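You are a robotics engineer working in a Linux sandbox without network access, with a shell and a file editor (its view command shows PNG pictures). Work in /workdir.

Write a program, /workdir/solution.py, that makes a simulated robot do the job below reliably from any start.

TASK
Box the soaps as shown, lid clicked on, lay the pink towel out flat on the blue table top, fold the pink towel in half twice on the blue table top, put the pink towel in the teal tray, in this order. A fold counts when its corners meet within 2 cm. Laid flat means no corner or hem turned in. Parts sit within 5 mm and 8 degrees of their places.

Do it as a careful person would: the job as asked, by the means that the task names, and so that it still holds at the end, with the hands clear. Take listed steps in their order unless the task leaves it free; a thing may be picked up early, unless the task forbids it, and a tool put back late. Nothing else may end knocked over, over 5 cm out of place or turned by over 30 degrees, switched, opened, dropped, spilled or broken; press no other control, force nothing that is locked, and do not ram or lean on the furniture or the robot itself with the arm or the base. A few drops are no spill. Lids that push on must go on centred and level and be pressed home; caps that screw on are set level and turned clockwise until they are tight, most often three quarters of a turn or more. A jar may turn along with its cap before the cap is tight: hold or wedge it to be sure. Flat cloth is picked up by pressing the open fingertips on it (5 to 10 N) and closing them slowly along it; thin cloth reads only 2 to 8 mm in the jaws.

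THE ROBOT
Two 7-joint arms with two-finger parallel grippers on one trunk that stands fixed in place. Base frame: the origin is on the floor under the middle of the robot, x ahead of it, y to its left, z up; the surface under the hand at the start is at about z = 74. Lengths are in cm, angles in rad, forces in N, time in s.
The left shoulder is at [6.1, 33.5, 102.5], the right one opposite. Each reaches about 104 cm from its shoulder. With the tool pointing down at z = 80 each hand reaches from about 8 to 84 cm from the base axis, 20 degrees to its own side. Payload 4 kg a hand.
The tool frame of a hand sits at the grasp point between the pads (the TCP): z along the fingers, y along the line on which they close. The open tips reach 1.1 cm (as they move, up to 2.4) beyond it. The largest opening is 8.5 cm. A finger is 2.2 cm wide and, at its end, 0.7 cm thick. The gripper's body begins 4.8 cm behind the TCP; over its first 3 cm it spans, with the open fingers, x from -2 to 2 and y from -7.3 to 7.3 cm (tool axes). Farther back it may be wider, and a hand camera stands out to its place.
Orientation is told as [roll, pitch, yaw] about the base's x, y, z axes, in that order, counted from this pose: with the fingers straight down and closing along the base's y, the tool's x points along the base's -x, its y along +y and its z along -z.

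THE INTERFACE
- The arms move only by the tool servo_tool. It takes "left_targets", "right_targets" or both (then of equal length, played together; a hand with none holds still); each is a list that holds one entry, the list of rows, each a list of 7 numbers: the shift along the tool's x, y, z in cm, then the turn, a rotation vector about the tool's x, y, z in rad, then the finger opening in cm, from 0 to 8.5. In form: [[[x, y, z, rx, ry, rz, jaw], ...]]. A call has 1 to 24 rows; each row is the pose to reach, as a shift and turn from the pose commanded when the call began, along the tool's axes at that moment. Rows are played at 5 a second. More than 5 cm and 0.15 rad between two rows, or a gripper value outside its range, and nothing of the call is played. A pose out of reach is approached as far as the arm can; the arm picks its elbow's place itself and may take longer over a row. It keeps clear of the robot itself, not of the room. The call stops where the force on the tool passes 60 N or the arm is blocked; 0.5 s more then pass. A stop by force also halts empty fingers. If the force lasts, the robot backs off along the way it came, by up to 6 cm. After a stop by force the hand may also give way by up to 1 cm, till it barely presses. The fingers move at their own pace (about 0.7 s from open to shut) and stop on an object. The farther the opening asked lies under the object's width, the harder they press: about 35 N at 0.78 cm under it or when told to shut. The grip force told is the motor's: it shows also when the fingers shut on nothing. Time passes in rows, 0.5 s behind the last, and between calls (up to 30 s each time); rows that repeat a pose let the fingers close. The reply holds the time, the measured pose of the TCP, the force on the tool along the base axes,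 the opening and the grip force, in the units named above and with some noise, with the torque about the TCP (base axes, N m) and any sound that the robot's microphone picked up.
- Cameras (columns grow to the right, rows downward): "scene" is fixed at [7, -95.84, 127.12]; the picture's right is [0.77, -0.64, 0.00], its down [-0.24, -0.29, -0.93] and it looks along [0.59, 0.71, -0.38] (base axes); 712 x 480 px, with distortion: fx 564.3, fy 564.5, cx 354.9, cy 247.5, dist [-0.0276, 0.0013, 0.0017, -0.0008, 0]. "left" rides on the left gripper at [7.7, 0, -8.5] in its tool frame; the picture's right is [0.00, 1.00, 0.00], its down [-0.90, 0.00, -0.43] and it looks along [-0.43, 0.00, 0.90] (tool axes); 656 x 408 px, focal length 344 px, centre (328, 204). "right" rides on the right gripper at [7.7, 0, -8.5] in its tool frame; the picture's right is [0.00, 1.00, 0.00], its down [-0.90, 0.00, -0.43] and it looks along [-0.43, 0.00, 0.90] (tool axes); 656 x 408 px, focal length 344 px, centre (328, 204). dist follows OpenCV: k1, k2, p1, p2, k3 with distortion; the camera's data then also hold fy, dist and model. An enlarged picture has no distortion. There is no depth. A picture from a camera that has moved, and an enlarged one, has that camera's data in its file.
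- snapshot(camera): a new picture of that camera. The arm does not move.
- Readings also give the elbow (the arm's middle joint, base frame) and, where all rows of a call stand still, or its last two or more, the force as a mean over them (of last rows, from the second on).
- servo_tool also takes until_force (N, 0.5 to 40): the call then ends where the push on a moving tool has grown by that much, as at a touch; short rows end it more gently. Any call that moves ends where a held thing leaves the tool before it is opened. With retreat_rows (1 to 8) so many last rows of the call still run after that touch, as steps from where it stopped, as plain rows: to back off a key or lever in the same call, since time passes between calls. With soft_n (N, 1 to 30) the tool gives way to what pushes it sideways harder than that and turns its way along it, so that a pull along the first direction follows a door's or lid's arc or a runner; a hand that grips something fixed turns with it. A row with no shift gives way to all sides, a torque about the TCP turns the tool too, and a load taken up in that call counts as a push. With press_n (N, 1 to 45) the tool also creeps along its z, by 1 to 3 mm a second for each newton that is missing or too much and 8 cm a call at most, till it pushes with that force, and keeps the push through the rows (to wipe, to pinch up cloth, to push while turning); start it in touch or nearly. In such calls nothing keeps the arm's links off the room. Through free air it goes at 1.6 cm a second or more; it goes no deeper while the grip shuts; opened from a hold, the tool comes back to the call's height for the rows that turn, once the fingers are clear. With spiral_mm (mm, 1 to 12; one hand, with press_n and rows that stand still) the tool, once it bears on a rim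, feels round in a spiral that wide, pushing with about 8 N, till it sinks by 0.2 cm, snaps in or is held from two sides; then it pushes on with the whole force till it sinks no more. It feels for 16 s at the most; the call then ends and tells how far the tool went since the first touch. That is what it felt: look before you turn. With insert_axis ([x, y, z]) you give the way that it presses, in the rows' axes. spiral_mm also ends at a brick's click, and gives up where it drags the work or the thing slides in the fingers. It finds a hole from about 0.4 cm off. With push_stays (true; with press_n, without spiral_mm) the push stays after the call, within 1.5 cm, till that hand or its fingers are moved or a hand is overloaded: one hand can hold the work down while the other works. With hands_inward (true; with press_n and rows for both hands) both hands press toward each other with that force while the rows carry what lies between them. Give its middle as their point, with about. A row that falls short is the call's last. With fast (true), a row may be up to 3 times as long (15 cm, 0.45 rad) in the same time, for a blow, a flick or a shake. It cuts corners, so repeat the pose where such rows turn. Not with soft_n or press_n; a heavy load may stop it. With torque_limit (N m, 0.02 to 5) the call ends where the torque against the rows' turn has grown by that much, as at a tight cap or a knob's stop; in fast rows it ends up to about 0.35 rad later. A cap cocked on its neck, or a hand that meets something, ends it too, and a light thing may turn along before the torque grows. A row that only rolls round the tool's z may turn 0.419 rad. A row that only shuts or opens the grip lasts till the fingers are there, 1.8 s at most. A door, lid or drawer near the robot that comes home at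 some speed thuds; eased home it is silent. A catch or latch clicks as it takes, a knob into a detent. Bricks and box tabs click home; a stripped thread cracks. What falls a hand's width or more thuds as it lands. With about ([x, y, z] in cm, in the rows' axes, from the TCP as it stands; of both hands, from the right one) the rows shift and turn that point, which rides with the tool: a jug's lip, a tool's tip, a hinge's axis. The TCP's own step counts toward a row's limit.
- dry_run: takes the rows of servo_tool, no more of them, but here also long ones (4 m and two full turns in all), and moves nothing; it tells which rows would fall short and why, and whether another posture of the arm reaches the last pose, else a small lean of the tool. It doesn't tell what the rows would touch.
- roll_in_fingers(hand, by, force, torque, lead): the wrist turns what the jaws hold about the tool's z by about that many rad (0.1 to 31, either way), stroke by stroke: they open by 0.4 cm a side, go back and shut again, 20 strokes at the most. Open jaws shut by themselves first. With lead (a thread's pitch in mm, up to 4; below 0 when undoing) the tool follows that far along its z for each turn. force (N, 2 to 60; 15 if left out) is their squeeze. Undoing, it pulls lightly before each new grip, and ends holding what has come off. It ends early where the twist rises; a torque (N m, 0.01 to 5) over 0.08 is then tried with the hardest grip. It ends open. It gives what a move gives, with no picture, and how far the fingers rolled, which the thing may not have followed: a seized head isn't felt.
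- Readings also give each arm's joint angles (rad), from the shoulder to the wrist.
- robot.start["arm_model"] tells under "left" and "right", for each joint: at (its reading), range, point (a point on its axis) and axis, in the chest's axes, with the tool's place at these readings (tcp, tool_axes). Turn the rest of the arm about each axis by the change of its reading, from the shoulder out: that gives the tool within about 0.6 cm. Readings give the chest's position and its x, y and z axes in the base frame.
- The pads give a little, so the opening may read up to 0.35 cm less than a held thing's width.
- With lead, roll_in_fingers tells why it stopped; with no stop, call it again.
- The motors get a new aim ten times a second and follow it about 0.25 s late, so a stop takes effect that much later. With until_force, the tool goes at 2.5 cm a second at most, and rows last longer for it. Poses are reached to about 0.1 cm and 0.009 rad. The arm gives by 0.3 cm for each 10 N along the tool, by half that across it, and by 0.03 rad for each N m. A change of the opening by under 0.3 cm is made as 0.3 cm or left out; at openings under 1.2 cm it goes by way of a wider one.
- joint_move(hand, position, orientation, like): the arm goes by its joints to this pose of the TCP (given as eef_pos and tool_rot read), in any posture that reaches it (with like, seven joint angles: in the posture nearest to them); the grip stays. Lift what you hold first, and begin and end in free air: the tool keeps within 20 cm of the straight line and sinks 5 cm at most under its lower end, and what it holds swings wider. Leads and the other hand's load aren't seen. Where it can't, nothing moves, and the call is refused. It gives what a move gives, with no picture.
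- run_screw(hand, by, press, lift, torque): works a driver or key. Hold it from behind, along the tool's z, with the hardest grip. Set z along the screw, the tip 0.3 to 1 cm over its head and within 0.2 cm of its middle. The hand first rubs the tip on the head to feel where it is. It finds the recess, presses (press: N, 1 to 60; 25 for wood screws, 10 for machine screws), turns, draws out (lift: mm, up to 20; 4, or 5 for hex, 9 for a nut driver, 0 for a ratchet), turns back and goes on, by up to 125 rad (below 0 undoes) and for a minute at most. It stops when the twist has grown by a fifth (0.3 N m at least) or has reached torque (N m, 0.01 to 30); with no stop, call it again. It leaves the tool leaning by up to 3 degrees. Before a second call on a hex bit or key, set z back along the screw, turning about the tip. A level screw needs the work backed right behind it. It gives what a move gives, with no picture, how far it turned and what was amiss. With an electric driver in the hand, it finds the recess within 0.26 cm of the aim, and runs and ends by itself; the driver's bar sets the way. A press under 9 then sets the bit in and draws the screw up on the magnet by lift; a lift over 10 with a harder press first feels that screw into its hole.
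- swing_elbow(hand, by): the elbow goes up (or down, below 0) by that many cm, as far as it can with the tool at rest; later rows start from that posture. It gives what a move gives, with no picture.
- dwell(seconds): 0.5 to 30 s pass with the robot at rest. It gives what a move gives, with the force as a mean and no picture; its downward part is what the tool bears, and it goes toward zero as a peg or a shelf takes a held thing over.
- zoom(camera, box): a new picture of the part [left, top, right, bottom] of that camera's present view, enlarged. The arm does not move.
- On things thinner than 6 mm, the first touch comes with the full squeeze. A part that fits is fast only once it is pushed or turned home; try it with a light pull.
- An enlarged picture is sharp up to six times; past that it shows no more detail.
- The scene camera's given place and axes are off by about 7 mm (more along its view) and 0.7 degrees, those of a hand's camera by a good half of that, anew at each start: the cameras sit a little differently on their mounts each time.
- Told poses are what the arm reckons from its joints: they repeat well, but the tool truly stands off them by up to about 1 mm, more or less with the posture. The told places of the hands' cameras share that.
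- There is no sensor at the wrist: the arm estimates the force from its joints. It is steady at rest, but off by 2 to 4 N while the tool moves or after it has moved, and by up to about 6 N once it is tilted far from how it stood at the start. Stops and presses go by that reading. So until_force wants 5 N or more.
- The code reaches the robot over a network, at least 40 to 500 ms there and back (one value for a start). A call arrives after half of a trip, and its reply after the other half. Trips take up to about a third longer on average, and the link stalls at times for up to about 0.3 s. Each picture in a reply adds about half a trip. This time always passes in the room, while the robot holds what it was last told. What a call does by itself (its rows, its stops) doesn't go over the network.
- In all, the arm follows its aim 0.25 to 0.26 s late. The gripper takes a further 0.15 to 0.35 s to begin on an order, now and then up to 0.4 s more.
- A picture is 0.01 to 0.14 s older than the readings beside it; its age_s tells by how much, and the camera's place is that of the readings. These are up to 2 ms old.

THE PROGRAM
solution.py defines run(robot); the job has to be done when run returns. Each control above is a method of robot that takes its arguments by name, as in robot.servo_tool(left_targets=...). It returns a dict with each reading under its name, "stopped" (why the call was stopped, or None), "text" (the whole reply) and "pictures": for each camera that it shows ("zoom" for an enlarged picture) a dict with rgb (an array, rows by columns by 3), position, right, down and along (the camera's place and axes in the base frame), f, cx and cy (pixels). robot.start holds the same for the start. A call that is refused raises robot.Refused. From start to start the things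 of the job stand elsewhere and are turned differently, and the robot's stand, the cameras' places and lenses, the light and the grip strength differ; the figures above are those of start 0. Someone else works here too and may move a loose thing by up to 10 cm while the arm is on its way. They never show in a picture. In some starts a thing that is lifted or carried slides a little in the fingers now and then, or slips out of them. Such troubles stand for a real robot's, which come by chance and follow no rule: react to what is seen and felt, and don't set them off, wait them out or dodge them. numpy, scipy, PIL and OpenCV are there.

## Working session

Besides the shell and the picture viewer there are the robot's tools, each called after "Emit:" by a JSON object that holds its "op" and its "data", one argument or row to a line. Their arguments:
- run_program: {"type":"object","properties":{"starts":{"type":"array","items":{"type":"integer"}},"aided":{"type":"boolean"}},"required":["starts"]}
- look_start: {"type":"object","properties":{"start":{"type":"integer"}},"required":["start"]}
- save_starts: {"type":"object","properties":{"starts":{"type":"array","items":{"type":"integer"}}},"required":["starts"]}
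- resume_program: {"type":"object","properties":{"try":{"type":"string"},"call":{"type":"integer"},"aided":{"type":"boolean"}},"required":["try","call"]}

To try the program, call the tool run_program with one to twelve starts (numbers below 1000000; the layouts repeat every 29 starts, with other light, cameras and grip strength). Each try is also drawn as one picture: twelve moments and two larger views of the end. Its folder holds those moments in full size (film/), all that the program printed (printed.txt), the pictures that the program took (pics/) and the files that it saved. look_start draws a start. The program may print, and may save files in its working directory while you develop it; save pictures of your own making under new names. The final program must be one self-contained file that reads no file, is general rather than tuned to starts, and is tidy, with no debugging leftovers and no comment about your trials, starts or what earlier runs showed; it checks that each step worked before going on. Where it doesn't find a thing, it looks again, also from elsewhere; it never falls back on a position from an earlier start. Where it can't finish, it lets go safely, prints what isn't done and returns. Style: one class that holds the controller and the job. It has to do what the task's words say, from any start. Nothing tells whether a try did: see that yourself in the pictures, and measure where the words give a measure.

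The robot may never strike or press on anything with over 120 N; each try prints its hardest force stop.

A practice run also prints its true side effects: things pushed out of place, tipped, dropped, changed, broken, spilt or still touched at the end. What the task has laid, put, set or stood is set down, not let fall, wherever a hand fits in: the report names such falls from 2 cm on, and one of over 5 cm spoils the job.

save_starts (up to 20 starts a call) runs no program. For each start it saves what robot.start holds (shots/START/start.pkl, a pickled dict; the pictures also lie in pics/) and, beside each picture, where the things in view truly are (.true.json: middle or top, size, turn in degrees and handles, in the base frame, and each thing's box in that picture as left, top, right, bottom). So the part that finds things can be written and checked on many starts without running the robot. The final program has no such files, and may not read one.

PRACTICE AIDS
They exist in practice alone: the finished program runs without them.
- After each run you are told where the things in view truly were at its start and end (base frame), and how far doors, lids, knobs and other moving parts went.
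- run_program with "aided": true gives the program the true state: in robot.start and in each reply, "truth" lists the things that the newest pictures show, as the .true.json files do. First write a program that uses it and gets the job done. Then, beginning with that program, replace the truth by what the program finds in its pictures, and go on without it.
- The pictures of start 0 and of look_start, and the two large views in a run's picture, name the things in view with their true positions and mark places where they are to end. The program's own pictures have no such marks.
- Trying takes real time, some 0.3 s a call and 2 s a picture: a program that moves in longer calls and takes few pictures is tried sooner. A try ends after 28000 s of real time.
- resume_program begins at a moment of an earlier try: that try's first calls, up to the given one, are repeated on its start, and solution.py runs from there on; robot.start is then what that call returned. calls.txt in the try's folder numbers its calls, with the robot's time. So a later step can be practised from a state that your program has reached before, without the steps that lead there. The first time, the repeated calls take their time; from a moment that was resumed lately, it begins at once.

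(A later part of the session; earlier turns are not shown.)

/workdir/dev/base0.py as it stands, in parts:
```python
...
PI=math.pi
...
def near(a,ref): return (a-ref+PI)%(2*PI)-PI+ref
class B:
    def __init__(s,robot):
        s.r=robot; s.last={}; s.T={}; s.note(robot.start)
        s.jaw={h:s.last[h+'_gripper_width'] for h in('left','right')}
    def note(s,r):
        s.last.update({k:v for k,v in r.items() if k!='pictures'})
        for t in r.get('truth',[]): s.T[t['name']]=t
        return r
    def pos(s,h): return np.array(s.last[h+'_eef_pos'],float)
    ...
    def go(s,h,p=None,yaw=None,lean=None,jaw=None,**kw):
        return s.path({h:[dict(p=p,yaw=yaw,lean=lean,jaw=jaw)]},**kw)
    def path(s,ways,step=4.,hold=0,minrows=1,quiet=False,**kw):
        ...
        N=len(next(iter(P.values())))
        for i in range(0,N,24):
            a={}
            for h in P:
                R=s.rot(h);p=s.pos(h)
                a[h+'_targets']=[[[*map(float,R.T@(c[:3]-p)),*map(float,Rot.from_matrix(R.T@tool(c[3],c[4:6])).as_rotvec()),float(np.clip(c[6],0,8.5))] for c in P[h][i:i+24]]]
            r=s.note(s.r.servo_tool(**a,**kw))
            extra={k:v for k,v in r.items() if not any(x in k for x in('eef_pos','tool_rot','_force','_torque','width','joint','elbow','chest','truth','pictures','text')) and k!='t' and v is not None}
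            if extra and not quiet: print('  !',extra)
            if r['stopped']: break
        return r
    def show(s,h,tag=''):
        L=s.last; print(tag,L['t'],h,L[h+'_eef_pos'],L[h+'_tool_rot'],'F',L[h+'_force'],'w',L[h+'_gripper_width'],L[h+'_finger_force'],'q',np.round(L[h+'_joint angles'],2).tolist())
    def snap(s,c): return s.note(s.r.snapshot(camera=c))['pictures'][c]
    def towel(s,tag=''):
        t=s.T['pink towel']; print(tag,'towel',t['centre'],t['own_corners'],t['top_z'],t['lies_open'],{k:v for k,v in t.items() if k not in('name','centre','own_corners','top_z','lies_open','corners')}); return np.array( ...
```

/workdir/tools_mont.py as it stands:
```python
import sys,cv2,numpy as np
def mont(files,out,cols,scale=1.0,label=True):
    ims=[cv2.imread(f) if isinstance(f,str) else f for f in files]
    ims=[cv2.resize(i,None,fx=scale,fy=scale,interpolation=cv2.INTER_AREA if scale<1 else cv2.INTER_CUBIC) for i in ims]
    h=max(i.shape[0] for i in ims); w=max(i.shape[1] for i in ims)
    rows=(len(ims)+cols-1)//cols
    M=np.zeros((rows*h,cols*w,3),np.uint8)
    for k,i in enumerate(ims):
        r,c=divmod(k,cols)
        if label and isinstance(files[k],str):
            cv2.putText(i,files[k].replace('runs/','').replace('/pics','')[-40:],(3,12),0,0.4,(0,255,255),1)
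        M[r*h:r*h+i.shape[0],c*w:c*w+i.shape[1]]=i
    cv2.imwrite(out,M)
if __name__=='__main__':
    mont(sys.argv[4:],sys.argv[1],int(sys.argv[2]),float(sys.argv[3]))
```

```bash
cd /workdir; ls runs; D=$(ls -d runs/*start6 | tail -1); cut -c1-420 $D/printed.txt | sed 's/the commanded pose now.*//'; python3 tools_mont.py tmp/m.png 4 0.7 $(ls $D/pics/*.png | grep -v 000_ | head -20)
```

```text
001_start0
003_start0
004_start0
005_start3
005_start6
  ! {'left_mean force': [0.19, 0.23, 0.07], 'right_mean force': [-0.1, -0.02, 0.98]}
grid 16.7 left [45.38, 24.21, 77.66] [-0.002, 0.0, 3.039] F [0.2, 0.3, 0.1] w 0.29 38.1 q [-0.04, 0.68, -0.38, 1.99, 0.46, 0.55, -0.55]
lifted [('soap dish', [57.6, 24.2, 75.1], -101.0, 0, [74.0, 76.2]), ('drain grid', [45.5, 24.2, 79.7], -96.0, 0, [78.3, 81.1]), ('green soap', [41.5, 36.2, 75.2], 97.0, 0, [74.0, 76.5]), ('green soap', [38.6, 26.1, 75.2], 96.0, 0, [74.0, 76.5]), ('soap dish lid', [71.3, 29.7, 75.4], -132.0, 0, [74.0, 76.8])]
 19.1 left [57.63, 24.17, 82.02] [0.002, -0.003, 2.952] F [0.4, 0.3, 0.9] w 0.29 38.4 q [-0.09, 0.8, -0.44, 1.52, 0.39, 0.92, -0.29]
over [('soap dish', [57.6, 24.2, 75.1], -101.0, 0, [74.0, 76.2]), ('drain grid', [57.7, 24.2, 79.8], -101.0, 0, [78.4, 81.2]), ('green soap', [41.5, 36.2, 75.2], 97.0, 0, [74.0, 76.5]), ('green soap', [38.6, 26.1, 75.2], 96.0, 0, [74.0, 76.5]), ('soap dish lid', [71.3, 29.7, 75.4], -132.0, 0, [74.0, 76.8])]
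  ! {'stopped': "stopped in row 2 (left hand): the force on the tool changed by as much as was asked; 
down 21.8 left [57.69, 24.21, 78.04] [0.0, 0.0, 2.953] F [0.0, 0.5, 0.7] w 0.29 38.8 q [-0.08, 0.86, -0.42, 1.55, 0.44, 0.83, -0.32]
  ! {'left_mean force': [0.2, 0.41, 0.25], 'right_mean force': [-0.4, 0.08, 0.72]}
grid in [('soap dish', [57.6, 24.2, 75.1], -101.0, 0, [74.0, 76.2]), ('drain grid', [57.7, 24.2, 75.8], -101.0, 0, [74.4, 77.2]), ('green soap', [41.5, 36.2, 75.2], 97.0, 0, [74.0, 76.5]), ('green soap', [38.6, 26.1, 75.2], 96.0, 0, [74.0, 76.5]), ('soap dish lid', [71.3, 29.7, 75.4], -132.0, 0, [74.0, 76.8])]
  ! {'left_mean force': [0.15, -0.04, 1.15], 'right_mean force': [-0.07, -0.22, 0.95]}
soap 29.1 left [41.47, 36.18, 77.4] [0.0, -0.001, 1.686] F [0.3, 0.0, 0.9] w 4.12 25.7 q [-0.56, 0.72, -0.67, 2.14, 0.85, 0.58, 0.72]
lifted [('soap dish', [57.6, 24.2, 75.1], -101.0, 0, [74.0, 76.2]), ('drain grid', [57.7, 24.2, 75.8], -101.0, 0, [74.4, 77.2]), ('green soap', [41.5, 36.3, 79.9], 97.0, 0, [78.6, 81.1]), ('green soap', [38.6, 26.1, 75.2], 96.0, 0, [74.0, 76.5]), ('soap dish lid', [71.3, 29.7, 75.4], -132.0, 0, [74.0, 76.8])]
 34.8 left [58.3, 27.56, 81.88] [0.002, 0.003, -1.759] F [-0.1, 0.6, -0.9] w 4.08 26.6 q [0.11, 0.75, 0.0, 1.53, 0.0, 0.86, -1.48]
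over [('soap dish', [57.6, 24.2, 75.1], -101.0, 0, [74.0, 76.2]), ('drain grid', [57.7, 24.2, 75.8], -101.0, 0, [74.4, 77.2]), ('green soap', [58.3, 27.6, 79.4], -101.0, 1, [78.1, 80.7]), ('green soap', [38.6, 26.1, 75.2], 96.0, 0, [74.0, 76.5]), ('soap dish lid', [71.3, 29.7, 75.4], -132.0, 0, [74.0, 76.8])]
  ! {'stopped': "stopped in row 2 (left hand): the force on the tool changed by as much as was asked; 
down 37.2 left [58.34, 27.51, 78.7] [0.002, 0.004, -1.763] F [-0.6, -0.3, 0.9] w 4.08 26.1 q [0.1, 0.8, -0.01, 1.55, 0.02, 0.79, -1.5]
soap in [('soap dish', [57.6, 24.2, 75.1], -101.0, 0, [74.0, 76.2]), ('drain grid', [57.7, 24.2, 75.8], -101.0, 0, [74.4, 77.2]), ('green soap', [58.3, 27.4, 76.1], -101.0, 0, [74.9, 77.4]), ('green soap', [38.6, 26.1, 75.2], 96.0, 0, [74.0, 76.5]), ('soap dish lid', [71.3, 29.7, 75.4], -132.0, 0, [74.0, 76.8])]
  ! {'left_mean force': [-0.46, 0.94, 0.23], 'right_mean force': [-0.45, -0.52, 1.58]}
soap 47.6 left [38.57, 26.12, 77.41] [0.005, -0.002, 1.684] F [-0.5, 0.9, 0.3] w 4.12 29.9 q [-0.24, 0.68, -0.62, 2.21, 0.83, 0.52, 0.43]
lifted [('soap dish', [57.6, 24.2, 75.1], -101.0, 0, [74.0, 76.2]), ('drain grid', [57.7, 24.2, 75.8], -101.0, 0, [74.4, 77.2]), ('green soap', [58.3, 27.4, 76.1], -101.0, 0, [74.9, 77.4]), ('green soap', [38.6, 26.1, 79.8], 96.0, 0, [78.6, 81.1]), ('soap dish lid', [71.3, 29.7, 75.4], -132.0, 0, [74.0, 76.8])]
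 53.9 left [56.99, 20.94, 82.04] [-0.004, -0.005, -1.767] F [-0.3, 0.2, -0.3] w 4.08 26.3 q [0.24, 0.74, 0.02, 1.53, -0.03, 0.87, -1.58]
over [('soap dish', [57.6, 24.2, 75.1], -101.0, 0, [74.0, 76.2]), ('drain grid', [57.7, 24.2, 75.8], -101.0, 0, [74.4, 77.2]), ('green soap', [58.3, 27.4, 76.1], -101.0, 0, [74.9, 77.4]), ('green soap', [57.0, 20.9, 79.6], -101.0, 0, [78.3, 80.9]), ('soap dish lid', [71.3, 29.7, 75.4], -132.0, 0, [74.0, 76.8])]
  ! {'stopped': "stopped in row 2 (left hand): the force on the tool changed by as much as was asked; 
down 56.3 left [56.96, 20.93, 78.6] [-0.003, -0.005, -1.77] F [0.0, -0.1, 0.9] w 4.08 25.9 q [0.24, 0.8, 0.02, 1.56, -0.03, 0.79, -1.57]
soap in [('soap dish', [57.6, 24.2, 75.1], -101.0, 0, [74.0, 76.2]), ('drain grid', [57.7, 24.2, 75.8], -101.0, 0, [74.4, 77.2]), ('green soap', [58.3, 27.4, 76.1], -101.0, 0, [74.9, 77.4]), ('green soap', [57.0, 21.0, 76.1], -101.0, 0, [74.9, 77.4]), ('soap dish lid', [71.3, 29.7, 75.4], -132.0, 0, [74.0, 76.8])]
  ! {'left_mean force': [-0.09, 1.06, -0.15], 'right_mean force': [-0.19, -0.05, 1.35]}
lid 62.9 left [71.34, 29.66, 77.0] [-0.005, 0.004, -2.3] F [-0.1, 1.0, -0.2] w 5.8 34.3 q [0.03, 1.09, -0.06, 0.94, 0.07, 1.11, -0.93]
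lifted [('soap dish', [57.6, 24.2, 75.1], -101.0, 0, [74.0, 76.2]), ('drain grid', [57.7, 24.2, 75.8], -101.0, 0, [74.4, 77.2]), ('green soap', [58.3, 27.4, 76.1], -101.0, 0, [74.9, 77.4]), ('green soap', [57.0, 21.0, 76.1], -101.0, 0, [74.9, 77.4]), ('soap dish lid', [71.3, 29.8, 80.4], -132.0, 0, [79.0, 81.8])]
 65.4 left [57.58, 24.2, 82.03] [-0.002, 0.0, -1.766] F [0.1, 0.4, -0.5] w 5.8 32.7 q [0.19, 0.74, 0.04, 1.54, -0.04, 0.86, -1.51]
over [('soap dish', [57.6, 24.2, 75.1], -101.0, 0, [74.0, 76.2]), ('drain grid', [57.7, 24.2, 75.8], -101.0, 0, [74.4, 77.2]), ('green soap', [58.3, 27.4, 76.1], -101.0, 0, [74.9, 77.4]), ('green soap', [57.0, 21.0, 76.1], -101.0, 0, [74.9, 77.4]), ('soap dish lid', [57.6, 24.2, 79.9], -101.0, 0, [78.5, 81.4])]
  ! {'stopped': "stopped in row 2 (left hand): the force on the tool changed by as much as was asked; 
down 67.9 left [57.69, 24.21, 78.28] [0.0, 0.0, -1.768] F [-0.7, -0.4, 2.3] w 5.8 32.3 q [0.19, 0.8, 0.04, 1.56, -0.04, 0.78, -1.5]
lid [('soap dish', [57.7, 24.1, 75.1], -101.0, 0, [74.0, 76.2]), ('drain grid', [57.8, 24.2, 75.8], -101.0, 0, [74.4, 77.2]), ('green soap', [58.4, 27.4, 76.1], -101.0, 0, [74.9, 77.4]), ('green soap', [57.0, 21.0, 76.1], -102.0, 0, [74.9, 77.4]), ('soap dish lid', [57.7, 24.1, 76.7], -101.0, 0, [75.3, 78.1])]
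  ! {'left_mean force': [-4.82, 0.37, 17.12], 'right_mean force': [-0.26, -0.15, 2.06], 'heard': 'snap'}
press 70.2 left [57.73, 24.17, 78.15] [0.0, -0.002, -1.768] F [-5.7, 0.3, 20.9] w 5.8 33.0 q [0.19, 0.81, 0.04, 1.56, -0.04, 0.78, -1.5]
lid [('soap dish', [57.8, 24.1, 75.1], -101.0, 0, [74.0, 76.2]), ('drain grid', [57.9, 24.2, 75.8], -101.0, 0, [74.4, 77.2]), ('green soap', [58.4, 27.4, 76.1], -101.0, 0, [74.9, 77.4]), ('green soap', [57.1, 21.0, 76.1], -102.0, 0, [74.9, 77.4]), ('soap dish lid', [57.8, 24.1, 76.6], -101.0, 0, [75.2, 78.0])]
  ! {'left_mean force': [-1.21, -0.35, 1.51], 'right_mean force': [-0.4, -0.3, 2.05]}
  ! {'stopped': "stopped in row 1 (left hand): the force on the tool changed by as much as was asked; 
top 74.6 left [57.56, 24.24, 80.4] [0.0, 0.0, -1.759] F [0.4, 0.5, 2.0] w 0.0 33.1 q [0.2, 0.77, 0.05, 1.55, -0.05, 0.82, -1.51]
  ! {'left_mean force': [-9.38, 2.78, 34.06], 'right_mean force': [-0.27, -0.17, 2.14]}
press 77.5 left [57.7, 24.21, 80.33] [0.009, 0.0, -1.759] F [-10.9, 3.0, 39.1] w 0.0 34.3 q [0.2, 0.77, 0.05, 1.55, -0.05, 0.81, -1.51]
end [('soap dish', [58.0, 24.1, 75.1], -101.0, 0, [74.0, 76.2]), ('drain grid', [58.1, 24.2, 75.8], -101.0, 0, [74.4, 77.2]), ('green soap', [58.7, 27.4, 76.1], -101.0, 0, [74.9, 77.4]), ('green soap', [57.3, 20.9, 76.1], -102.0, 0, [74.9, 77.4]), ('soap dish lid', [58.0, 24.1, 76.6], -101.0, 0, [75.2, 78.0])]
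  ! {'left_mean force': [0.91, 0.58, 1.31], 'right_mean force': [-0.4, -0.18, 2.21]}
box 81.6 left [57.57, 24.2, 77.1] [0.002, 0.004, -1.761] F [0.6, 0.6, 2.5] w 5.8 33.8 q [0.2, 0.82, 0.06, 1.57, -0.06, 0.75, -1.5]
up [('soap dish', [57.6, 24.2, 76.9], -101.0, 0, [75.8, 78.0]), ('drain grid', [57.7, 24.3, 77.6], -101.0, 0, [76.2, 79.0]), ('green soap', [58.4, 27.5, 78.0], -101.0, 0, [76.7, 79.2]), ('green soap', [57.1, 21.0, 78.0], -102.0, 0, [76.7, 79.2]), ('soap dish lid', [57.7, 24.2, 78.4], -101.0, 0, [77.0, 79.9])]
  ! {'stopped': "stopped in row 1 (left hand): the force on the tool changed by as much as was asked; 
  ! {'left_mean force': [0.31, -0.1, 0.45], 'right_mean force': [-0.35, 0.28, 1.74]}
moved [('soap dish', [62.7, 39.2, 75.1], 119.0, 0, [74.0, 76.2]), ('drain grid', [62.7, 39.1, 75.8], 119.0, 0, [74.4, 77.2]), ('green soap', [64.2, 36.2, 76.1], 119.0, 0, [74.9, 77.4]), ('green soap', [61.0, 42.0, 76.1], 119.0, 0, [74.9, 77.4]), ('soap dish lid', [62.7, 39.2, 76.6], 119.0, 0, [75.2, 78.0])]
122.37343239784241
```

View /workdir/tmp/m.png

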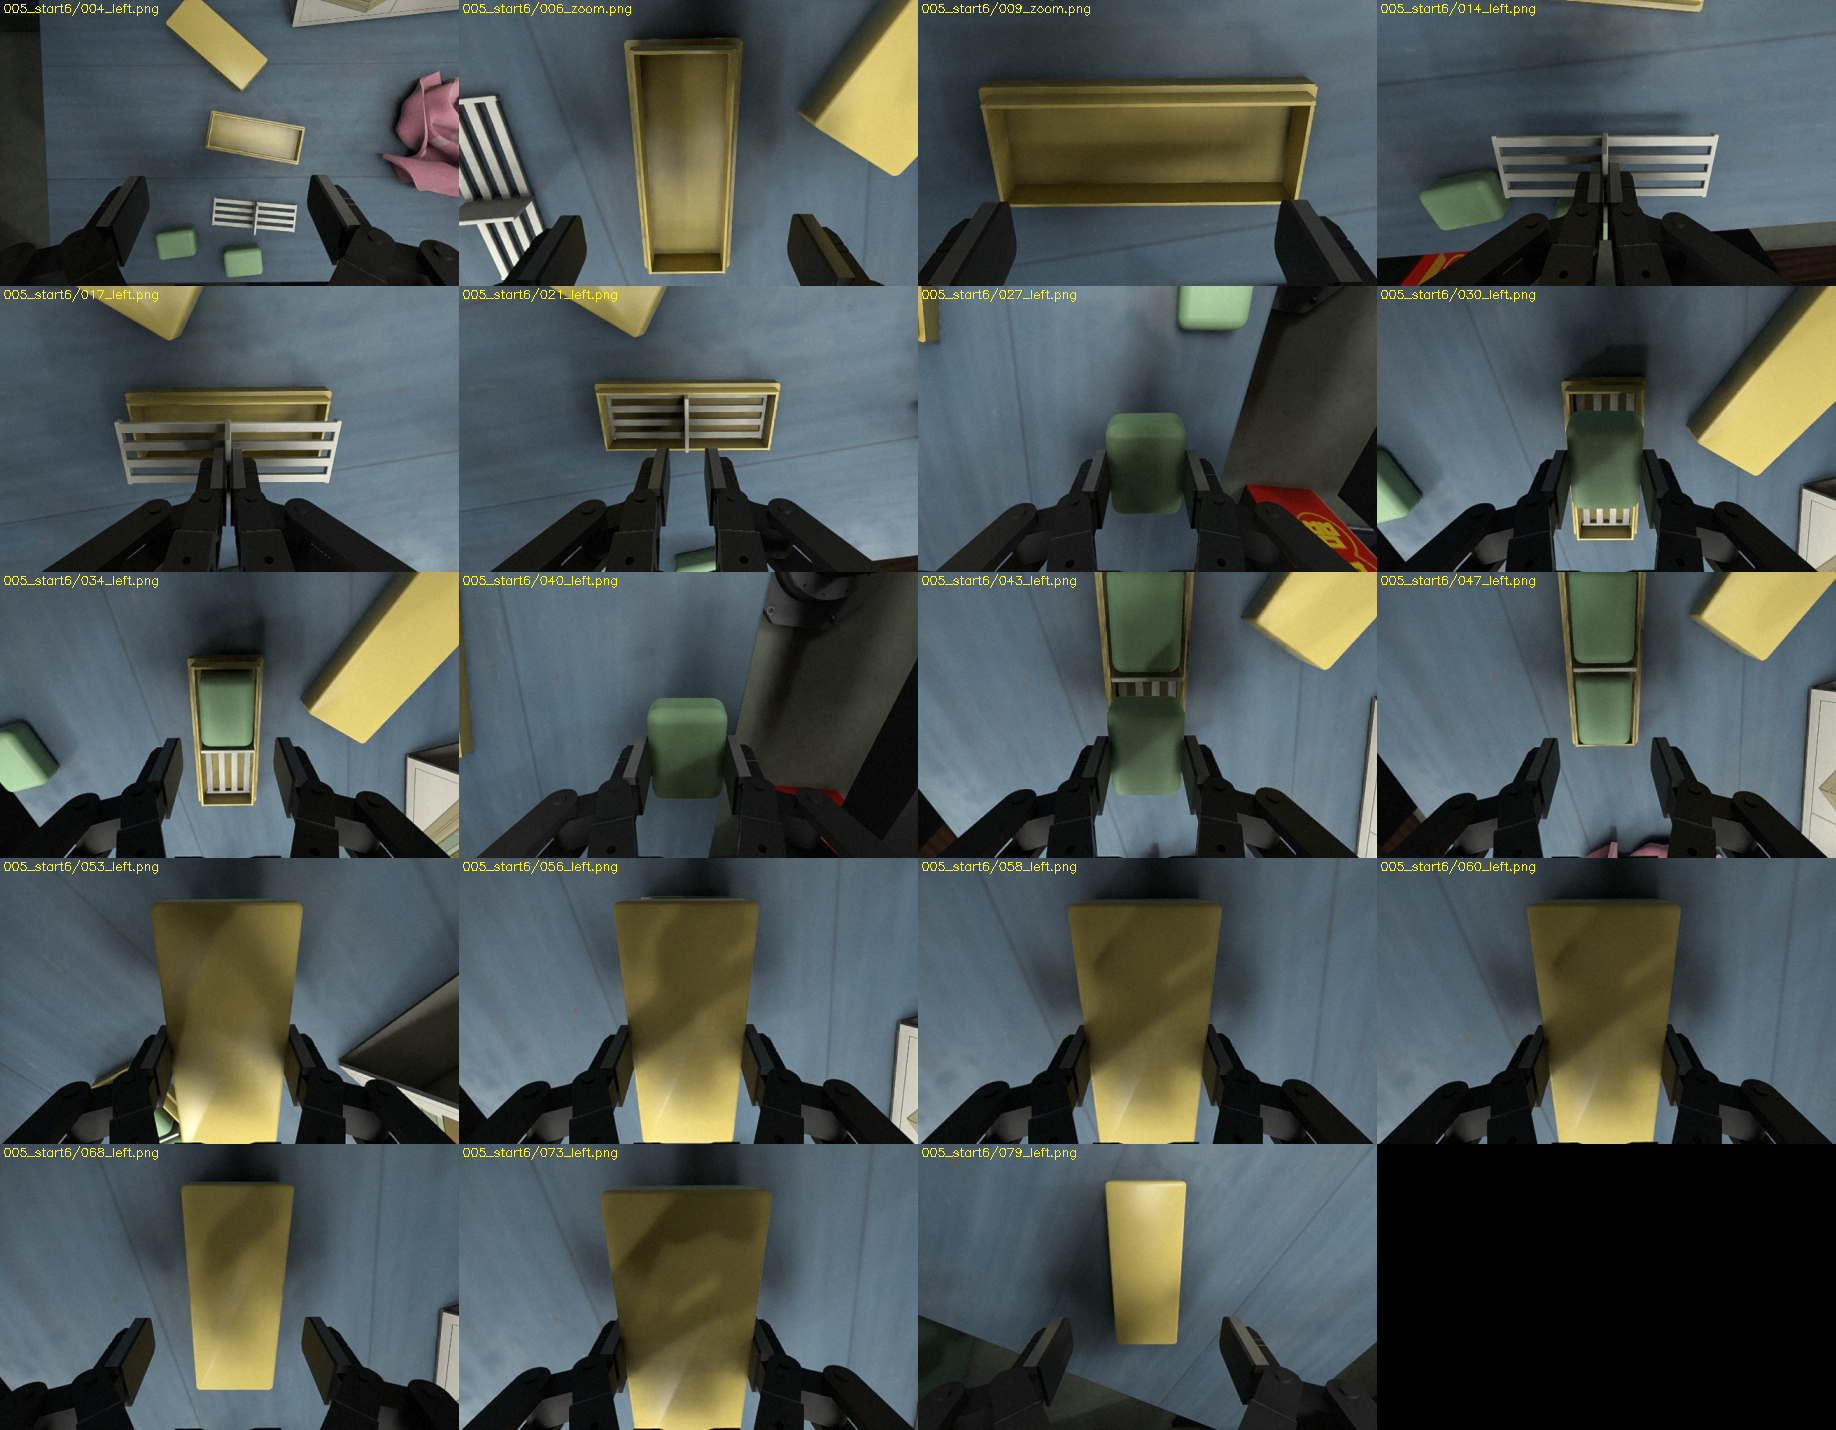

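```bash
cd /workdir; python3 - <<'E'
s=open('dev/base0.py').read()
s=s.replace("""            if extra and not quiet: print('  !',extra)""","""            extra={k[:40]:str(v)[:110] for k,v in extra.items() if 'mean force' not in k and 'as much as was asked' not in str(v)}
            if extra and not quiet: print('  !',extra)""")
s=s.replace("""L=s.last; print(tag,L['t'],h,L[h+'_eef_pos'],L[h+'_tool_rot'],'F',L[h+'_force'],'w',L[h+'_gripper_width'],L[h+'_finger_force'],'q',np.round(L[h+'_joint angles'],2).tolist())""","""L=s.last; print(tag,L['t'],h[0],L[h+'_eef_pos'],'F',L[h+'_force'],'w',L[h+'_gripper_width'])""")
s=s.replace("""print(tag,'towel',t['centre'],t['own_corners'],t['top_z'],t['lies_open'],{k:v for k,v in t.items() if k not in('name','centre','own_corners','top_z','lies_open','corners')})""","""print(tag,'towel',t['own_corners'],t['top_z'],t['lies_open'],{k:v for k,v in t.items() if k not in('name','centre','own_corners','top_z','lies_open','corners')} or '')""")
open('dev/base0.py','w').write(s)
E
cat > dev/fn0.py <<'E'
def unit(v): v=np.array(v,float); return v/np.linalg.norm(v)
def pink(pic):
    a=pic['rgb'].astype(float); return (a[...,0]>1.15*a[...,1]+5)&(a[...,2]>0.95*a[...,1])
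def project(pic,P):
    d=np.array(P,float)-pic['position']; z=d@pic['along']
    return np.stack([pic['cx']+pic['f']*(d@pic['right'])/z,pic['cy']+pic['f']*(d@pic['down'])/z],-1)
def inward(pic,c):
    m=pink(pic); a=np.linspace(0,2*PI,72,endpoint=False); v=np.zeros(2)
    for r in (2,2.5,3):
        D=np.stack([np.cos(a),np.sin(a),0*a],1); uv=np.clip(project(pic,c+D*r).round().astype(int),0,[655,407])
        v+=D[m[uv[:,1],uv[:,0]],:2].sum(0)
    return unit(v)
def pinch(b,goals,w=4.,f=7,lift=3):
    b.path({h:[dict(p=[*p,86],yaw=yaw,lean=(0,0),jaw=w),dict(p=[*p,78.])] for h,(p,yaw) in goals.items()})
    for h,(p,yaw) in goals.items():
        b.go(h,[*p,75],until_force=5)
        b.go(h,jaw=0,minrows=8,hold=2,press_n=f); b.show(h,'shut')
    b.path({h:[dict(p=b.pos(h)+[0,0,lift])] for h in goals})
    for h in goals: b.show(h,'lift')
def two(b,L,R,**kw):
    b.path({'left':L,'right':R},**kw)
def overhead(b,c,tag=''):
    b.path({'left':[dict(p=b.pos('left')+[0,0,8]),dict(p=[50,35,100],yaw=PI,lean=(0,0),jaw=8.5)],'right':[dict(p=b.pos('right')+[0,0,8]),dict(p=[c[0]-7,c[1],106],yaw=PI,lean=(0.4,0),jaw=8.5)]})
    pic=b.snap('right'); return pic,b.towel(tag)
E
cat dev/base0.py dev/fn0.py > solution.py; cat >> solution.py <<'E'
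def run(robot):
    b=B(robot); t0=time.time()
    C=b.towel(); m=C.mean(0); x0=b.T['blue table top']['top'][0]-34
    pic,C=overhead(b,m-[5,0,0])
    G={}
    b.go('right',[50,-28,95],PI/2,(0,0))
    for h,c in(('left',C[3]),('right',C[2])):
        d=inward(pic,c); print(h,d)
        G[h]=(c[:2]+d*1.3,math.atan2(d[1],d[0]))
    pinch(b,G,w=3.5); b.snap('left'); b.snap('right')
    y=m[1]+3
    two(b,[dict(p=b.pos('left')+[0,0,10]),dict(p=[x0+22,y+15,108],yaw=-PI/2)],[dict(p=b.pos('right')+[0,0,10]),dict(p=[x0+22,y-15,108],yaw=PI/2)])
    for k in range(6):
        two(b,[dict(p=b.pos('left')+[0,.7,0])],[dict(p=b.pos('right')-[0,.7,0])],hold=2)
        F=(b.last['left_force'][1]-b.last['right_force'][1])/2; print(round(b.pos('left')[1]-b.pos('right')[1],1),F)
        if F<-3: break
    b.snap('scene'); b.towel('hang')
    w=(b.pos('left')[1]-b.pos('right')[1])/2-0.4
    W=[(x0+36,106),(x0+34,101),(x0+26,92),(x0+16,83),(x0+8,78),(x0+4,77)]
    Y=[0,0,0,0.3,0.7,0.78]
    two(b,[dict(p=[x,y+w,z],yaw=-PI/2+a) for (x,z),a in zip(W,Y)],[dict(p=[x,y-w,z],yaw=PI/2-a) for (x,z),a in zip(W,Y)],step=2.5)
    b.snap('scene'); b.towel('laid'); b.snap('left')
    two(b,[dict(jaw=3.5)],[dict(jaw=3.5)],minrows=4)
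    pic,C=overhead(b,[x0+17,y],'free')
    print(time.time()-t0)
E
cat > v.sh <<'E'
#!/bin/bash
# v.sh runprefix cols scale [glob]
cd /workdir
F=""
for D in runs/$1*; do F="$F $(ls $D/pics/*.png | grep -v 000_ | grep -E "${4:-.}" | tail -${5:-100})"; done
python3 tools_mont.py tmp/m.png $2 $3 $F
E
chmod +x v.sh
```

```text
(no output)
```

Emit:
{"op": "run_program", "data": {
  "starts": [6,2,7,5],
  "aided": true
}}

```text
start 6: the program crashed; ended at 39 s after 20 calls; force stops 0; side effects: wash towel is still touched; picture: runs/006_start6/film.png
truly, at the start (base frame, cm): soap dish middle [57.6, 24.2, 75.1], turned -101.0 degrees; drain grid middle [45.4, 24.2, 75.4], turned -96.0 degrees; green soap middle [41.5, 36.2, 75.2], turned 97.0 degrees; green soap middle [38.6, 26.1, 75.2], turned 96.0 degrees; soap dish lid middle [71.3, 29.7, 75.4], turned -132.0 degrees; pink towel middle [57.8, -6.4, 76.2], its own corners [[67.4, -3.8, 74.5], [61.8, -15.5, 74.3], [61.1, -20.6, 74.5], [54.7, 5.4, 76.2]], 30% lying open; blue table top top [69.2, -3.0, 74.0], turned -90.0 degrees; towel tray top [54.0, -41.7, 74.4], turned -60.0 degrees; leaflet middle [85.7, -1.6, 87.3], turned -85.0 degrees; teal tray middle [54.0, -41.7, 75.7], turned -60.0 degrees
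truly, at the end (base frame, cm): soap dish middle [57.6, 24.2, 75.1], turned -101.0 degrees; drain grid middle [45.4, 24.2, 75.4], turned -96.0 degrees; green soap middle [41.5, 36.2, 75.2], turned 97.0 degrees; green soap middle [38.6, 26.1, 75.2], turned 96.0 degrees; soap dish lid middle [71.3, 29.7, 75.4], turned -132.0 degrees; pink towel middle [68.5, -5.5, 93.6], its own corners [[65.5, 12.5, 79.5], [66.6, -23.4, 80.4], [68.9, -23.8, 104.9], [67.1, 13.1, 106.5]], 11% lying open; blue table top top [69.2, -3.0, 74.0], turned -90.0 degrees; towel tray top [54.0, -41.7, 74.4], turned -60.0 degrees; leaflet middle [85.7, -1.6, 87.3], turned -85.0 degrees; teal tray middle [54.0, -41.7, 75.7], turned -60.0 degrees
 towel [[67.4, -3.8, 74.5], [61.8, -15.5, 74.3], [61.1, -20.6, 74.5], [54.7, 5.4, 76.2]] 80.7 0.3 
 towel [[67.4, -3.8, 74.5], [61.8, -15.5, 74.3], [61.1, -20.6, 74.5], [54.7, 5.4, 76.2]] 80.7 0.3 
left [-0.48679339 -0.87351714]
right [-0.57357644  0.81915204]
shut 24.3 l [54.09, 4.24, 76.4] F [-2.0, 0.2, 7.3] w 0.24
shut 29.2 r [60.4, -19.6, 76.62] F [-2.5, -1.4, 7.1] w 0.53
lift 30.1 l [54.06, 4.27, 79.43] F [0.4, 0.7, 0.0] w 0.24
lift 30.1 r [60.35, -19.56, 79.35] F [-0.2, -0.7, 1.9] w 0.53
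31.4 -0.44999999999999996
32.8 -0.7
34.1 -2.2
35.0 -6.45
hang towel [[55.3, 12.0, 80.8], [53.6, -23.5, 82.4], [57.1, -24.1, 106.8], [57.1, 13.2, 107.9]] 109.6 0.1 
  ! {'left hand out of reach, approached as fa': 'row 5 (row 5: joint 4, 6 at its end (1 is at the shoulder); short by 1.8 cm and 0.0 rad)'}
Traceback (most recent call last):
  File "solution.py", line 115, in run
    two(b,[dict(p=[x,y+w,z],yaw=-PI/2+a) for (x,z),a in zip(W,Y)],[dict(p=[x,y-w,z],yaw=PI/2-a) for (x,z),a in zip(W,Y)],step=2.5)
    ~~~^^^^^^^^^^^^^^^^^^^^^^^^^^^^^^^^^^^^^^^^^^^^^^^^^^^^^^^^^^^^^^^^^^^^^^^^^^^^^^^^^^^^^^^^^^^^^^^^^^^^^^^^^^^^^^^^^^^^^^^^^^^
  File "solution.py", line 91, in two
    b.path({'left':L,'right':R},**kw)
    ~~~~~~^^^^^^^^^^^^^^^^^^^^^^^^^^^
  File "solution.py", line 60, in path
    r=s.note(s.r.servo_tool(**a,**kw))
             ~~~~~~~~~~~~~~^^^^^^^^^^
Refused: row 1 steps farther than a row can; nothing moved

start 2: the program ran to its end; ended at 63 s after 27 calls; force stops 1, the hardest at 60 N; side effects: none; picture: runs/006_start2/film.png
truly, at the start (base frame, cm): soap dish middle [45.6, 23.1, 75.1], turned 164.0 degrees; drain grid middle [48.5, 53.4, 75.4], turned 160.0 degrees; green soap middle [42.5, 37.0, 75.2], turned 148.0 degrees; green soap middle [72.8, 21.1, 75.2], turned -159.0 degrees; soap dish lid middle [64.9, 33.4, 75.4], turned 123.0 degrees; pink towel middle [56.8, 1.5, 76.0], its own corners [[64.8, 7.8, 75.7], [63.7, -6.0, 74.3], [64.3, -11.9, 74.3], [49.7, 12.5, 75.6]], 33% lying open; blue table top top [64.2, 2.0, 74.0], turned -90.0 degrees; towel tray top [51.9, -36.7, 74.4], turned -105.0 degrees; leaflet middle [81.7, -10.1, 87.3], turned -83.0 degrees; teal tray middle [51.9, -36.7, 75.7], turned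 -105.0 degrees
truly, at the end (base frame, cm): soap dish middle [41.8, 25.5, 76.1], turned 157.0 degrees; drain grid middle [48.5, 53.4, 75.4], turned 160.0 degrees; green soap middle [42.5, 37.0, 75.2], turned 148.0 degrees; green soap middle [72.8, 21.1, 75.2], turned -159.0 degrees; soap dish lid middle [64.9, 33.4, 75.4], turned 123.0 degrees; pink towel middle [47.3, 19.8, 77.0], its own corners [[51.2, 30.6, 74.3], [45.7, 11.7, 74.3], [49.6, 17.5, 74.8], [31.5, 22.3, 74.3]], 26% lying open; blue table top top [64.2, 2.0, 74.0], turned -90.0 degrees; towel tray top [51.9, -36.7, 74.4], turned -105.0 degrees
 towel [[64.8, 7.8, 75.7], [63.7, -6.0, 74.3], [64.3, -11.9, 74.3], [49.7, 12.5, 75.6]] 80.2 0.33 
 towel [[64.8, 7.8, 75.7], [63.7, -6.0, 74.3], [64.3, -11.9, 74.3], [49.7, 12.5, 75.6]] 80.2 0.33 
left [-0.40938482 -0.91236181]
right [-0.90630779  0.42261826]
shut 20.5 l [49.41, 11.23, 76.82] F [0.1, 0.7, 8.5] w 0.88
shut 31.5 r [63.28, -11.14, 76.72] F [-1.2, 2.1, 7.1] w 0.56
lift 32.7 l [49.45, 11.27, 79.83] F [-3.0, 1.0, -0.6] w 0.32
lift 32.7 r [63.17, -11.39, 79.11] F [0.4, -0.3, -0.4] w 0.48
31.4 -0.7
32.8 -0.050000000000000044
34.1 0.85
35.5 -1.75
  ! {'stopped': 'stopped in row 3 (right hand): the held thing left the tool; the commanded pose is now the measured one', 'stopped in row 3 (right hand)': 'the held thing left the tool; the commanded pose is now the measured one'}
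37.0 0.04999999999999993
38.4 -0.14999999999999997
hang towel [[49.4, 25.0, 79.0], [49.6, 11.3, 74.4], [54.0, 17.2, 75.7], [52.1, 24.1, 107.2]] 107.2 0.16 
  ! {'stopped': 'stopped in row 2 (left hand): the force on the tool passed its limit at 60 N (the readings are from after the ', 'stops so far': '1, the hardest at 60 N', 'stopped in row 2 (left hand)': 'the force on the tool passed its limit at 60 N (the readings are from after the stop); the commanded pose is n'}
laid towel [[51.2, 30.5, 74.3], [45.7, 11.7, 74.3], [49.6, 17.5, 74.8], [32.6, 23.5, 76.4]] 81.7 0.24 
  ! {'stops so far': '1, the hardest at 60 N'}
  ! {'stops so far': '1, the hardest at 60 N'}
free towel [[51.2, 30.6, 74.3], [45.7, 11.7, 74.3], [49.6, 17.5, 74.8], [31.5, 22.3, 74.3]] 81.7 0.26 
135.4915771484375

start 7: the program crashed; ended at 45 s after 21 calls; force stops 0; side effects: wash towel is still touched; picture: runs/006_start7/film.png
truly, at the start (base frame, cm): soap dish middle [58.5, 30.8, 75.1], turned -96.0 degrees; drain grid middle [48.9, 22.8, 75.4], turned -98.0 degrees; green soap middle [40.9, 37.2, 75.2], turned 11.0 degrees; green soap middle [39.8, 9.8, 75.2], turned -95.0 degrees; soap dish lid middle [81.4, 30.8, 75.4], turned -63.0 degrees; pink towel middle [53.1, -2.7, 76.0], its own corners [[62.4, -0.2, 74.4], [57.2, -12.0, 74.3], [58.2, -15.5, 75.3], [49.7, 8.7, 75.0]], 28% lying open; blue table top top [69.2, 2.0, 74.0], turned -90.0 degrees; towel tray top [50.3, -30.6, 74.4], turned -83.0 degrees; teal tray middle [50.3, -30.6, 75.7], turned -83.0 degrees; leaflet middle [85.2, -2.2, 87.3], turned -80.0 degrees
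truly, at the end (base frame, cm): soap dish middle [58.5, 30.8, 75.1], turned -96.0 degrees; drain grid middle [48.9, 22.8, 75.4], turned -98.0 degrees; green soap middle [39.8, 9.8, 75.2], turned -95.0 degrees; pink towel middle [70.1, -2.2, 91.9], its own corners [[71.4, 15.4, 76.9], [68.5, -20.4, 79.1], [69.5, -20.8, 104.8], [68.8, 16.5, 104.9]], 11% lying open; blue table top top [69.2, 2.0, 74.0], turned -90.0 degrees; towel tray top [50.3, -30.6, 74.4], turned -83.0 degrees; leaflet middle [85.2, -2.2, 87.3], turned -80.0 degrees; teal tray middle [50.3, -30.6, 75.7], turned -83.0 degrees
 towel [[62.4, -0.2, 74.4], [57.2, -12.0, 74.3], [58.2, -15.5, 75.3], [49.7, 8.7, 75.0]] 80.3 0.28 
 towel [[62.4, -0.2, 74.4], [57.2, -12.0, 74.3], [58.2, -15.5, 75.3], [49.7, 8.7, 75.0]] 80.3 0.28 
left [-0.6346937  -0.77276381]
right [-0.57357644  0.81915204]
  ! {'stopped': 'stopped in row 3 (left hand): the held thing left the tool; the commanded pose is now the measured one', 'stopped in row 3 (left hand)': 'the held thing left the tool; the commanded pose is now the measured one'}
shut 18.3 l [48.86, 7.64, 76.38] F [-1.3, 0.5, 0.8] w 3.0
shut 28.4 r [57.46, -14.47, 76.42] F [-2.0, -0.6, 7.1] w 0.44
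lift 29.9 l [48.89, 7.61, 79.45] F [-0.6, 0.3, -0.1] w 0.44
lift 29.9 r [57.48, -14.46, 79.12] F [-0.8, -0.7, -0.5] w 0.37
31.3 -0.35
32.7 -1.15
34.1 -0.35
35.4 -1.6
36.6 -4.35
hang towel [[58.9, 15.5, 78.6], [55.5, -20.8, 80.8], [57.2, -21.0, 106.5], [57.0, 16.6, 106.6]] 107.8 0.09 
  ! {'left hand out of reach, approached as fa': 'row 6 (row 6: joint 4, 6 at its end (1 is at the shoulder); short by 2.5 cm and 0.0 rad)', 'right hand out of reach, approached as f': 'row 6 (row 6: joint 4, 6 at its end (1 is at the shoulder); short by 1.7 cm and 0.0 rad)'}
Traceback (most recent call last):
  File "solution.py", line 115, in run
    two(b,[dict(p=[x,y+w,z],yaw=-PI/2+a) for (x,z),a in zip(W,Y)],[dict(p=[x,y-w,z],yaw=PI/2-a) for (x,z),a in zip(W,Y)],step=2.5)
    ~~~^^^^^^^^^^^^^^^^^^^^^^^^^^^^^^^^^^^^^^^^^^^^^^^^^^^^^^^^^^^^^^^^^^^^^^^^^^^^^^^^^^^^^^^^^^^^^^^^^^^^^^^^^^^^^^^^^^^^^^^^^^^
  File "solution.py", line 91, in two
    b.path({'left':L,'right':R},**kw)
    ~~~~~~^^^^^^^^^^^^^^^^^^^^^^^^^^^
  File "solution.py", line 60, in path
    r=s.note(s.r.servo_tool(**a,**kw))
             ~~~~~~~~~~~~~~^^^^^^^^^^
Refused: row 1 steps farther than a row can; nothing moved

start 5: the program crashed; ended at 41 s after 22 calls; force stops 0; side effects: wash towel is still touched; picture: runs/006_start5/film.png
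truly, at the start (base frame, cm): soap dish middle [69.2, 38.5, 75.1], turned -84.0 degrees; drain grid middle [53.7, 24.1, 75.4], turned -86.0 degrees; green soap middle [45.1, 32.1, 75.2], turned -138.0 degrees; green soap middle [63.8, 22.3, 75.2], turned -166.0 degrees; soap dish lid middle [81.0, 22.6, 75.4], turned 102.0 degrees; pink towel middle [58.2, -5.1, 76.1], its own corners [[67.8, -2.4, 74.3], [62.2, -14.2, 74.3], [61.4, -19.4, 74.5], [54.4, 6.9, 75.8]], 31% lying open; blue table top top [74.2, -3.0, 74.0], turned -90.0 degrees; towel tray top [67.6, -31.6, 74.4], turned -93.0 degrees
truly, at the end (base frame, cm): soap dish middle [69.2, 38.5, 75.1], turned -84.0 degrees; drain grid middle [53.7, 24.1, 75.4], turned -86.0 degrees; green soap middle [63.8, 22.3, 75.2], turned -166.0 degrees; soap dish lid middle [81.0, 22.6, 75.4], turned 102.0 degrees; pink towel middle [67.0, 9.4, 86.4], its own corners [[67.5, 19.0, 81.9], [62.8, -6.0, 74.3], [66.8, 15.6, 74.4], [67.9, 16.3, 105.8]], 28% lying open; blue table top top [74.2, -3.0, 74.0], turned -90.0 degrees; towel tray top [69.7, -30.3, 74.4], turned -93.0 degrees; teal tray middle [69.7, -30.3, 75.7], turned -93.0 degrees; leaflet middle [94.2, -10.7, 87.3], turned -90.0 degrees
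 towel [[67.8, -2.4, 74.3], [62.2, -14.2, 74.3], [61.4, -19.4, 74.5], [54.4, 6.9, 75.8]] 80.7 0.31 
 towel [[67.8, -2.4, 74.3], [62.2, -14.2, 74.3], [61.4, -19.4, 74.5], [54.4, 6.9, 75.8]] 80.7 0.31 
left [-0.39190976 -0.92000366]
right [-0.58504053  0.81100405]
shut 20.7 l [53.92, 5.68, 76.46] F [-3.7, 2.5, 7.1] w 0.29
  ! {'stopped': 'stopped in row 2 (right hand): the held thing left the tool; the commanded pose is now the measured one', 'stopped in row 2 (right hand)': 'the held thing left the tool; the commanded pose is now the measured one'}
shut 24.7 r [60.82, -18.32, 78.4] F [1.4, -1.4, 4.1] w 2.59
lift 26.3 l [53.87, 5.67, 79.46] F [-1.5, 2.2, -1.4] w 0.29
lift 26.3 r [60.8, -18.41, 81.28] F [2.9, -2.1, -2.0] w 0.0
31.4 -0.39999999999999997
32.7 0.44999999999999996
34.1 1.35
35.6 1.35
36.9 1.55
38.3 -0.15000000000000002
hang towel [[58.8, 16.1, 82.6], [62.6, -6.8, 74.3], [58.7, 19.2, 76.0], [62.2, 16.4, 106.8]] 108.7 0.26 
  ! {'left hand out of reach, approached as fa': 'row 3 (row 3: joint 4, 6 at its end (1 is at the shoulder); short by 1.3 cm and 0.0 rad)'}
Traceback (most recent call last):
  File "solution.py", line 115, in run
    two(b,[dict(p=[x,y+w,z],yaw=-PI/2+a) for (x,z),a in zip(W,Y)],[dict(p=[x,y-w,z],yaw=PI/2-a) for (x,z),a in zip(W,Y)],step=2.5)
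    ~~~^^^^^^^^^^^^^^^^^^^^^^^^^^^^^^^^^^^^^^^^^^^^^^^^^^^^^^^^^^^^^^^^^^^^^^^^^^^^^^^^^^^^^^^^^^^^^^^^^^^^^^^^^^^^^^^^^^^^^^^^^^^
  File "solution.py", line 91, in two
    b.path({'left':L,'right':R},**kw)
    ~~~~~~^^^^^^^^^^^^^^^^^^^^^^^^^^^
  File "solution.py", line 60, in path
    r=s.note(s.r.servo_tool(**a,**kw))
             ~~~~~~~~~~~~~~^^^^^^^^^^
Refused: row 1 steps farther than a row can; nothing moved
```

```bash
cd /workdir; P=$(ls runs | tail -1 | cut -c1-3); ./v.sh $P 7 0.42
```

```text
(no output)
```

View /workdir/tmp/m.png

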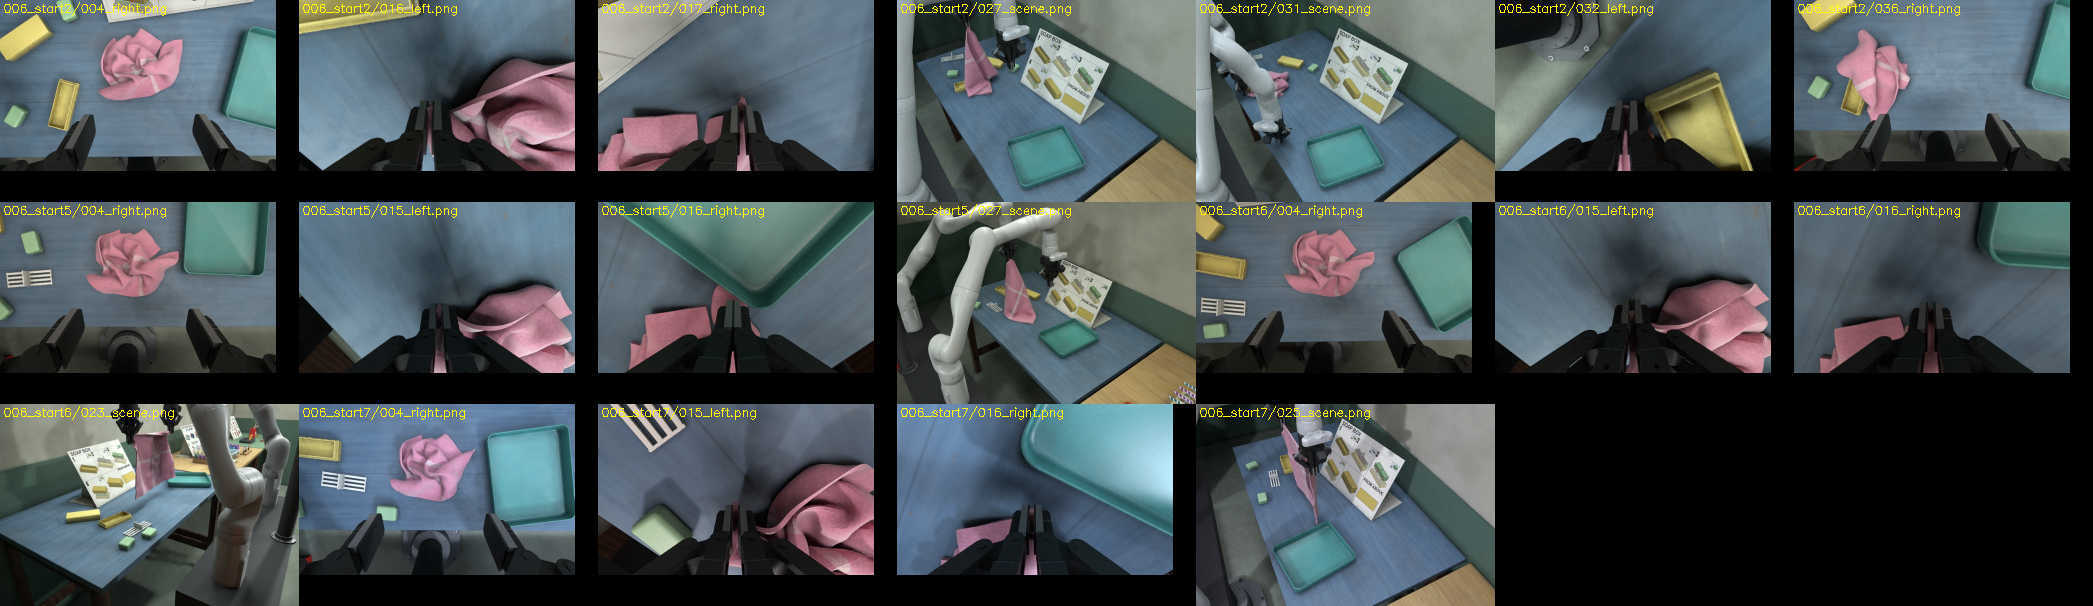

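```bash
cd /workdir; tail -5 runs/006_start6/calls.txt; python3 - <<'E'
s=open('dev/base0.py').read()
s=s.replace("class B:","LOG=open('log.txt','w')\ndef print(*a): LOG.write(' '.join(map(str,a))+'\\n'); LOG.flush()\nclass B:")
s=s.replace("s.jaw={h:s.last[h+'_gripper_width'] for h in('left','right')}","s.jaw={h:(s.last[h+'_gripper_width'] if s.last[h+'_finger_force']<5 else 0) for h in('left','right')}")
s=s.replace("if r['stopped']: break","if r['stopped'] or any('out of reach' in k for k in r): break")
open('dev/base0.py','w').write(s)
E
cat dev/base0.py dev/fn0.py > solution.py; cat >> solution.py <<'E'
def run(robot):
    b=B(robot); t0=time.time(); x0=35.2; y=-5; w=16.8
    W=[(x0+32,105),(x0+34,101),(x0+26,92),(x0+16,83),(x0+8,78),(x0+4,76.9)]
    Y=[0,0,0,0.3,0.7,0.78]; N=[.3,.3,.3,.3,.2,0]
    two(b,[dict(p=[x,y+w,z],yaw=-PI/2+a,lean=(n,0)) for (x,z),a,n in zip(W,Y,N)],[dict(p=[x,y-w,z],yaw=PI/2-a,lean=(n,0)) for (x,z),a,n in zip(W,Y,N)],step=2.5)
    b.snap('scene'); b.towel('laid'); b.snap('left'); b.snap('right'); b.show('left'); b.show('right')
    two(b,[dict(jaw=3.5)],[dict(jaw=3.5)],minrows=4); b.snap('left'); b.snap('right')
    pic,C=overhead(b,[x0+17,y],'free')
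    print(time.time()-t0)
E
```

```text
15 34.9 s servo_tool
16 36.1 s servo_tool
17 37.2 s servo_tool
18 37.3 s snapshot
19 39.4 s servo_tool
```

Emit:
{"op": "resume_program", "data": {
  "try": "006_start6",
  "call": 18,
  "aided": true
}}

```text
start 6: the program ran to its end; ended at 52 s after 10 calls; force stops 0; side effects: none; picture: runs/007_start6/film.png
truly, at the start (base frame, cm): soap dish middle [57.6, 24.2, 75.1], turned -101.0 degrees; drain grid middle [45.4, 24.2, 75.4], turned -96.0 degrees; green soap middle [41.5, 36.2, 75.2], turned 97.0 degrees; green soap middle [38.6, 26.1, 75.2], turned 96.0 degrees; soap dish lid middle [71.3, 29.7, 75.4], turned -132.0 degrees; pink towel middle [57.8, -6.4, 76.2], its own corners [[67.4, -3.8, 74.5], [61.8, -15.5, 74.3], [61.1, -20.6, 74.5], [54.7, 5.4, 76.2]], 30% lying open; blue table top top [69.2, -3.0, 74.0], turned -90.0 degrees; towel tray top [54.0, -41.7, 74.4], turned -60.0 degrees; leaflet middle [85.7, -1.6, 87.3], turned -85.0 degrees; teal tray middle [54.0, -41.7, 75.7], turned -60.0 degrees
truly, at the end (base frame, cm): soap dish middle [57.6, 24.2, 75.1], turned -101.0 degrees; drain grid middle [45.4, 24.2, 75.4], turned -96.0 degrees; green soap middle [41.5, 36.2, 75.2], turned 97.0 degrees; green soap middle [38.6, 26.1, 75.2], turned 96.0 degrees; soap dish lid middle [71.3, 29.7, 75.4], turned -132.0 degrees; pink towel middle [52.5, -5.1, 74.4], its own corners [[62.4, 13.7, 74.3], [62.7, -23.7, 74.3], [38.2, -22.9, 75.6], [37.4, 12.9, 74.3]], 90% lying open; blue table top top [69.2, -3.0, 74.0], turned -90.0 degrees; towel tray top [54.0, -41.7, 74.4], turned -60.0 degrees
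```

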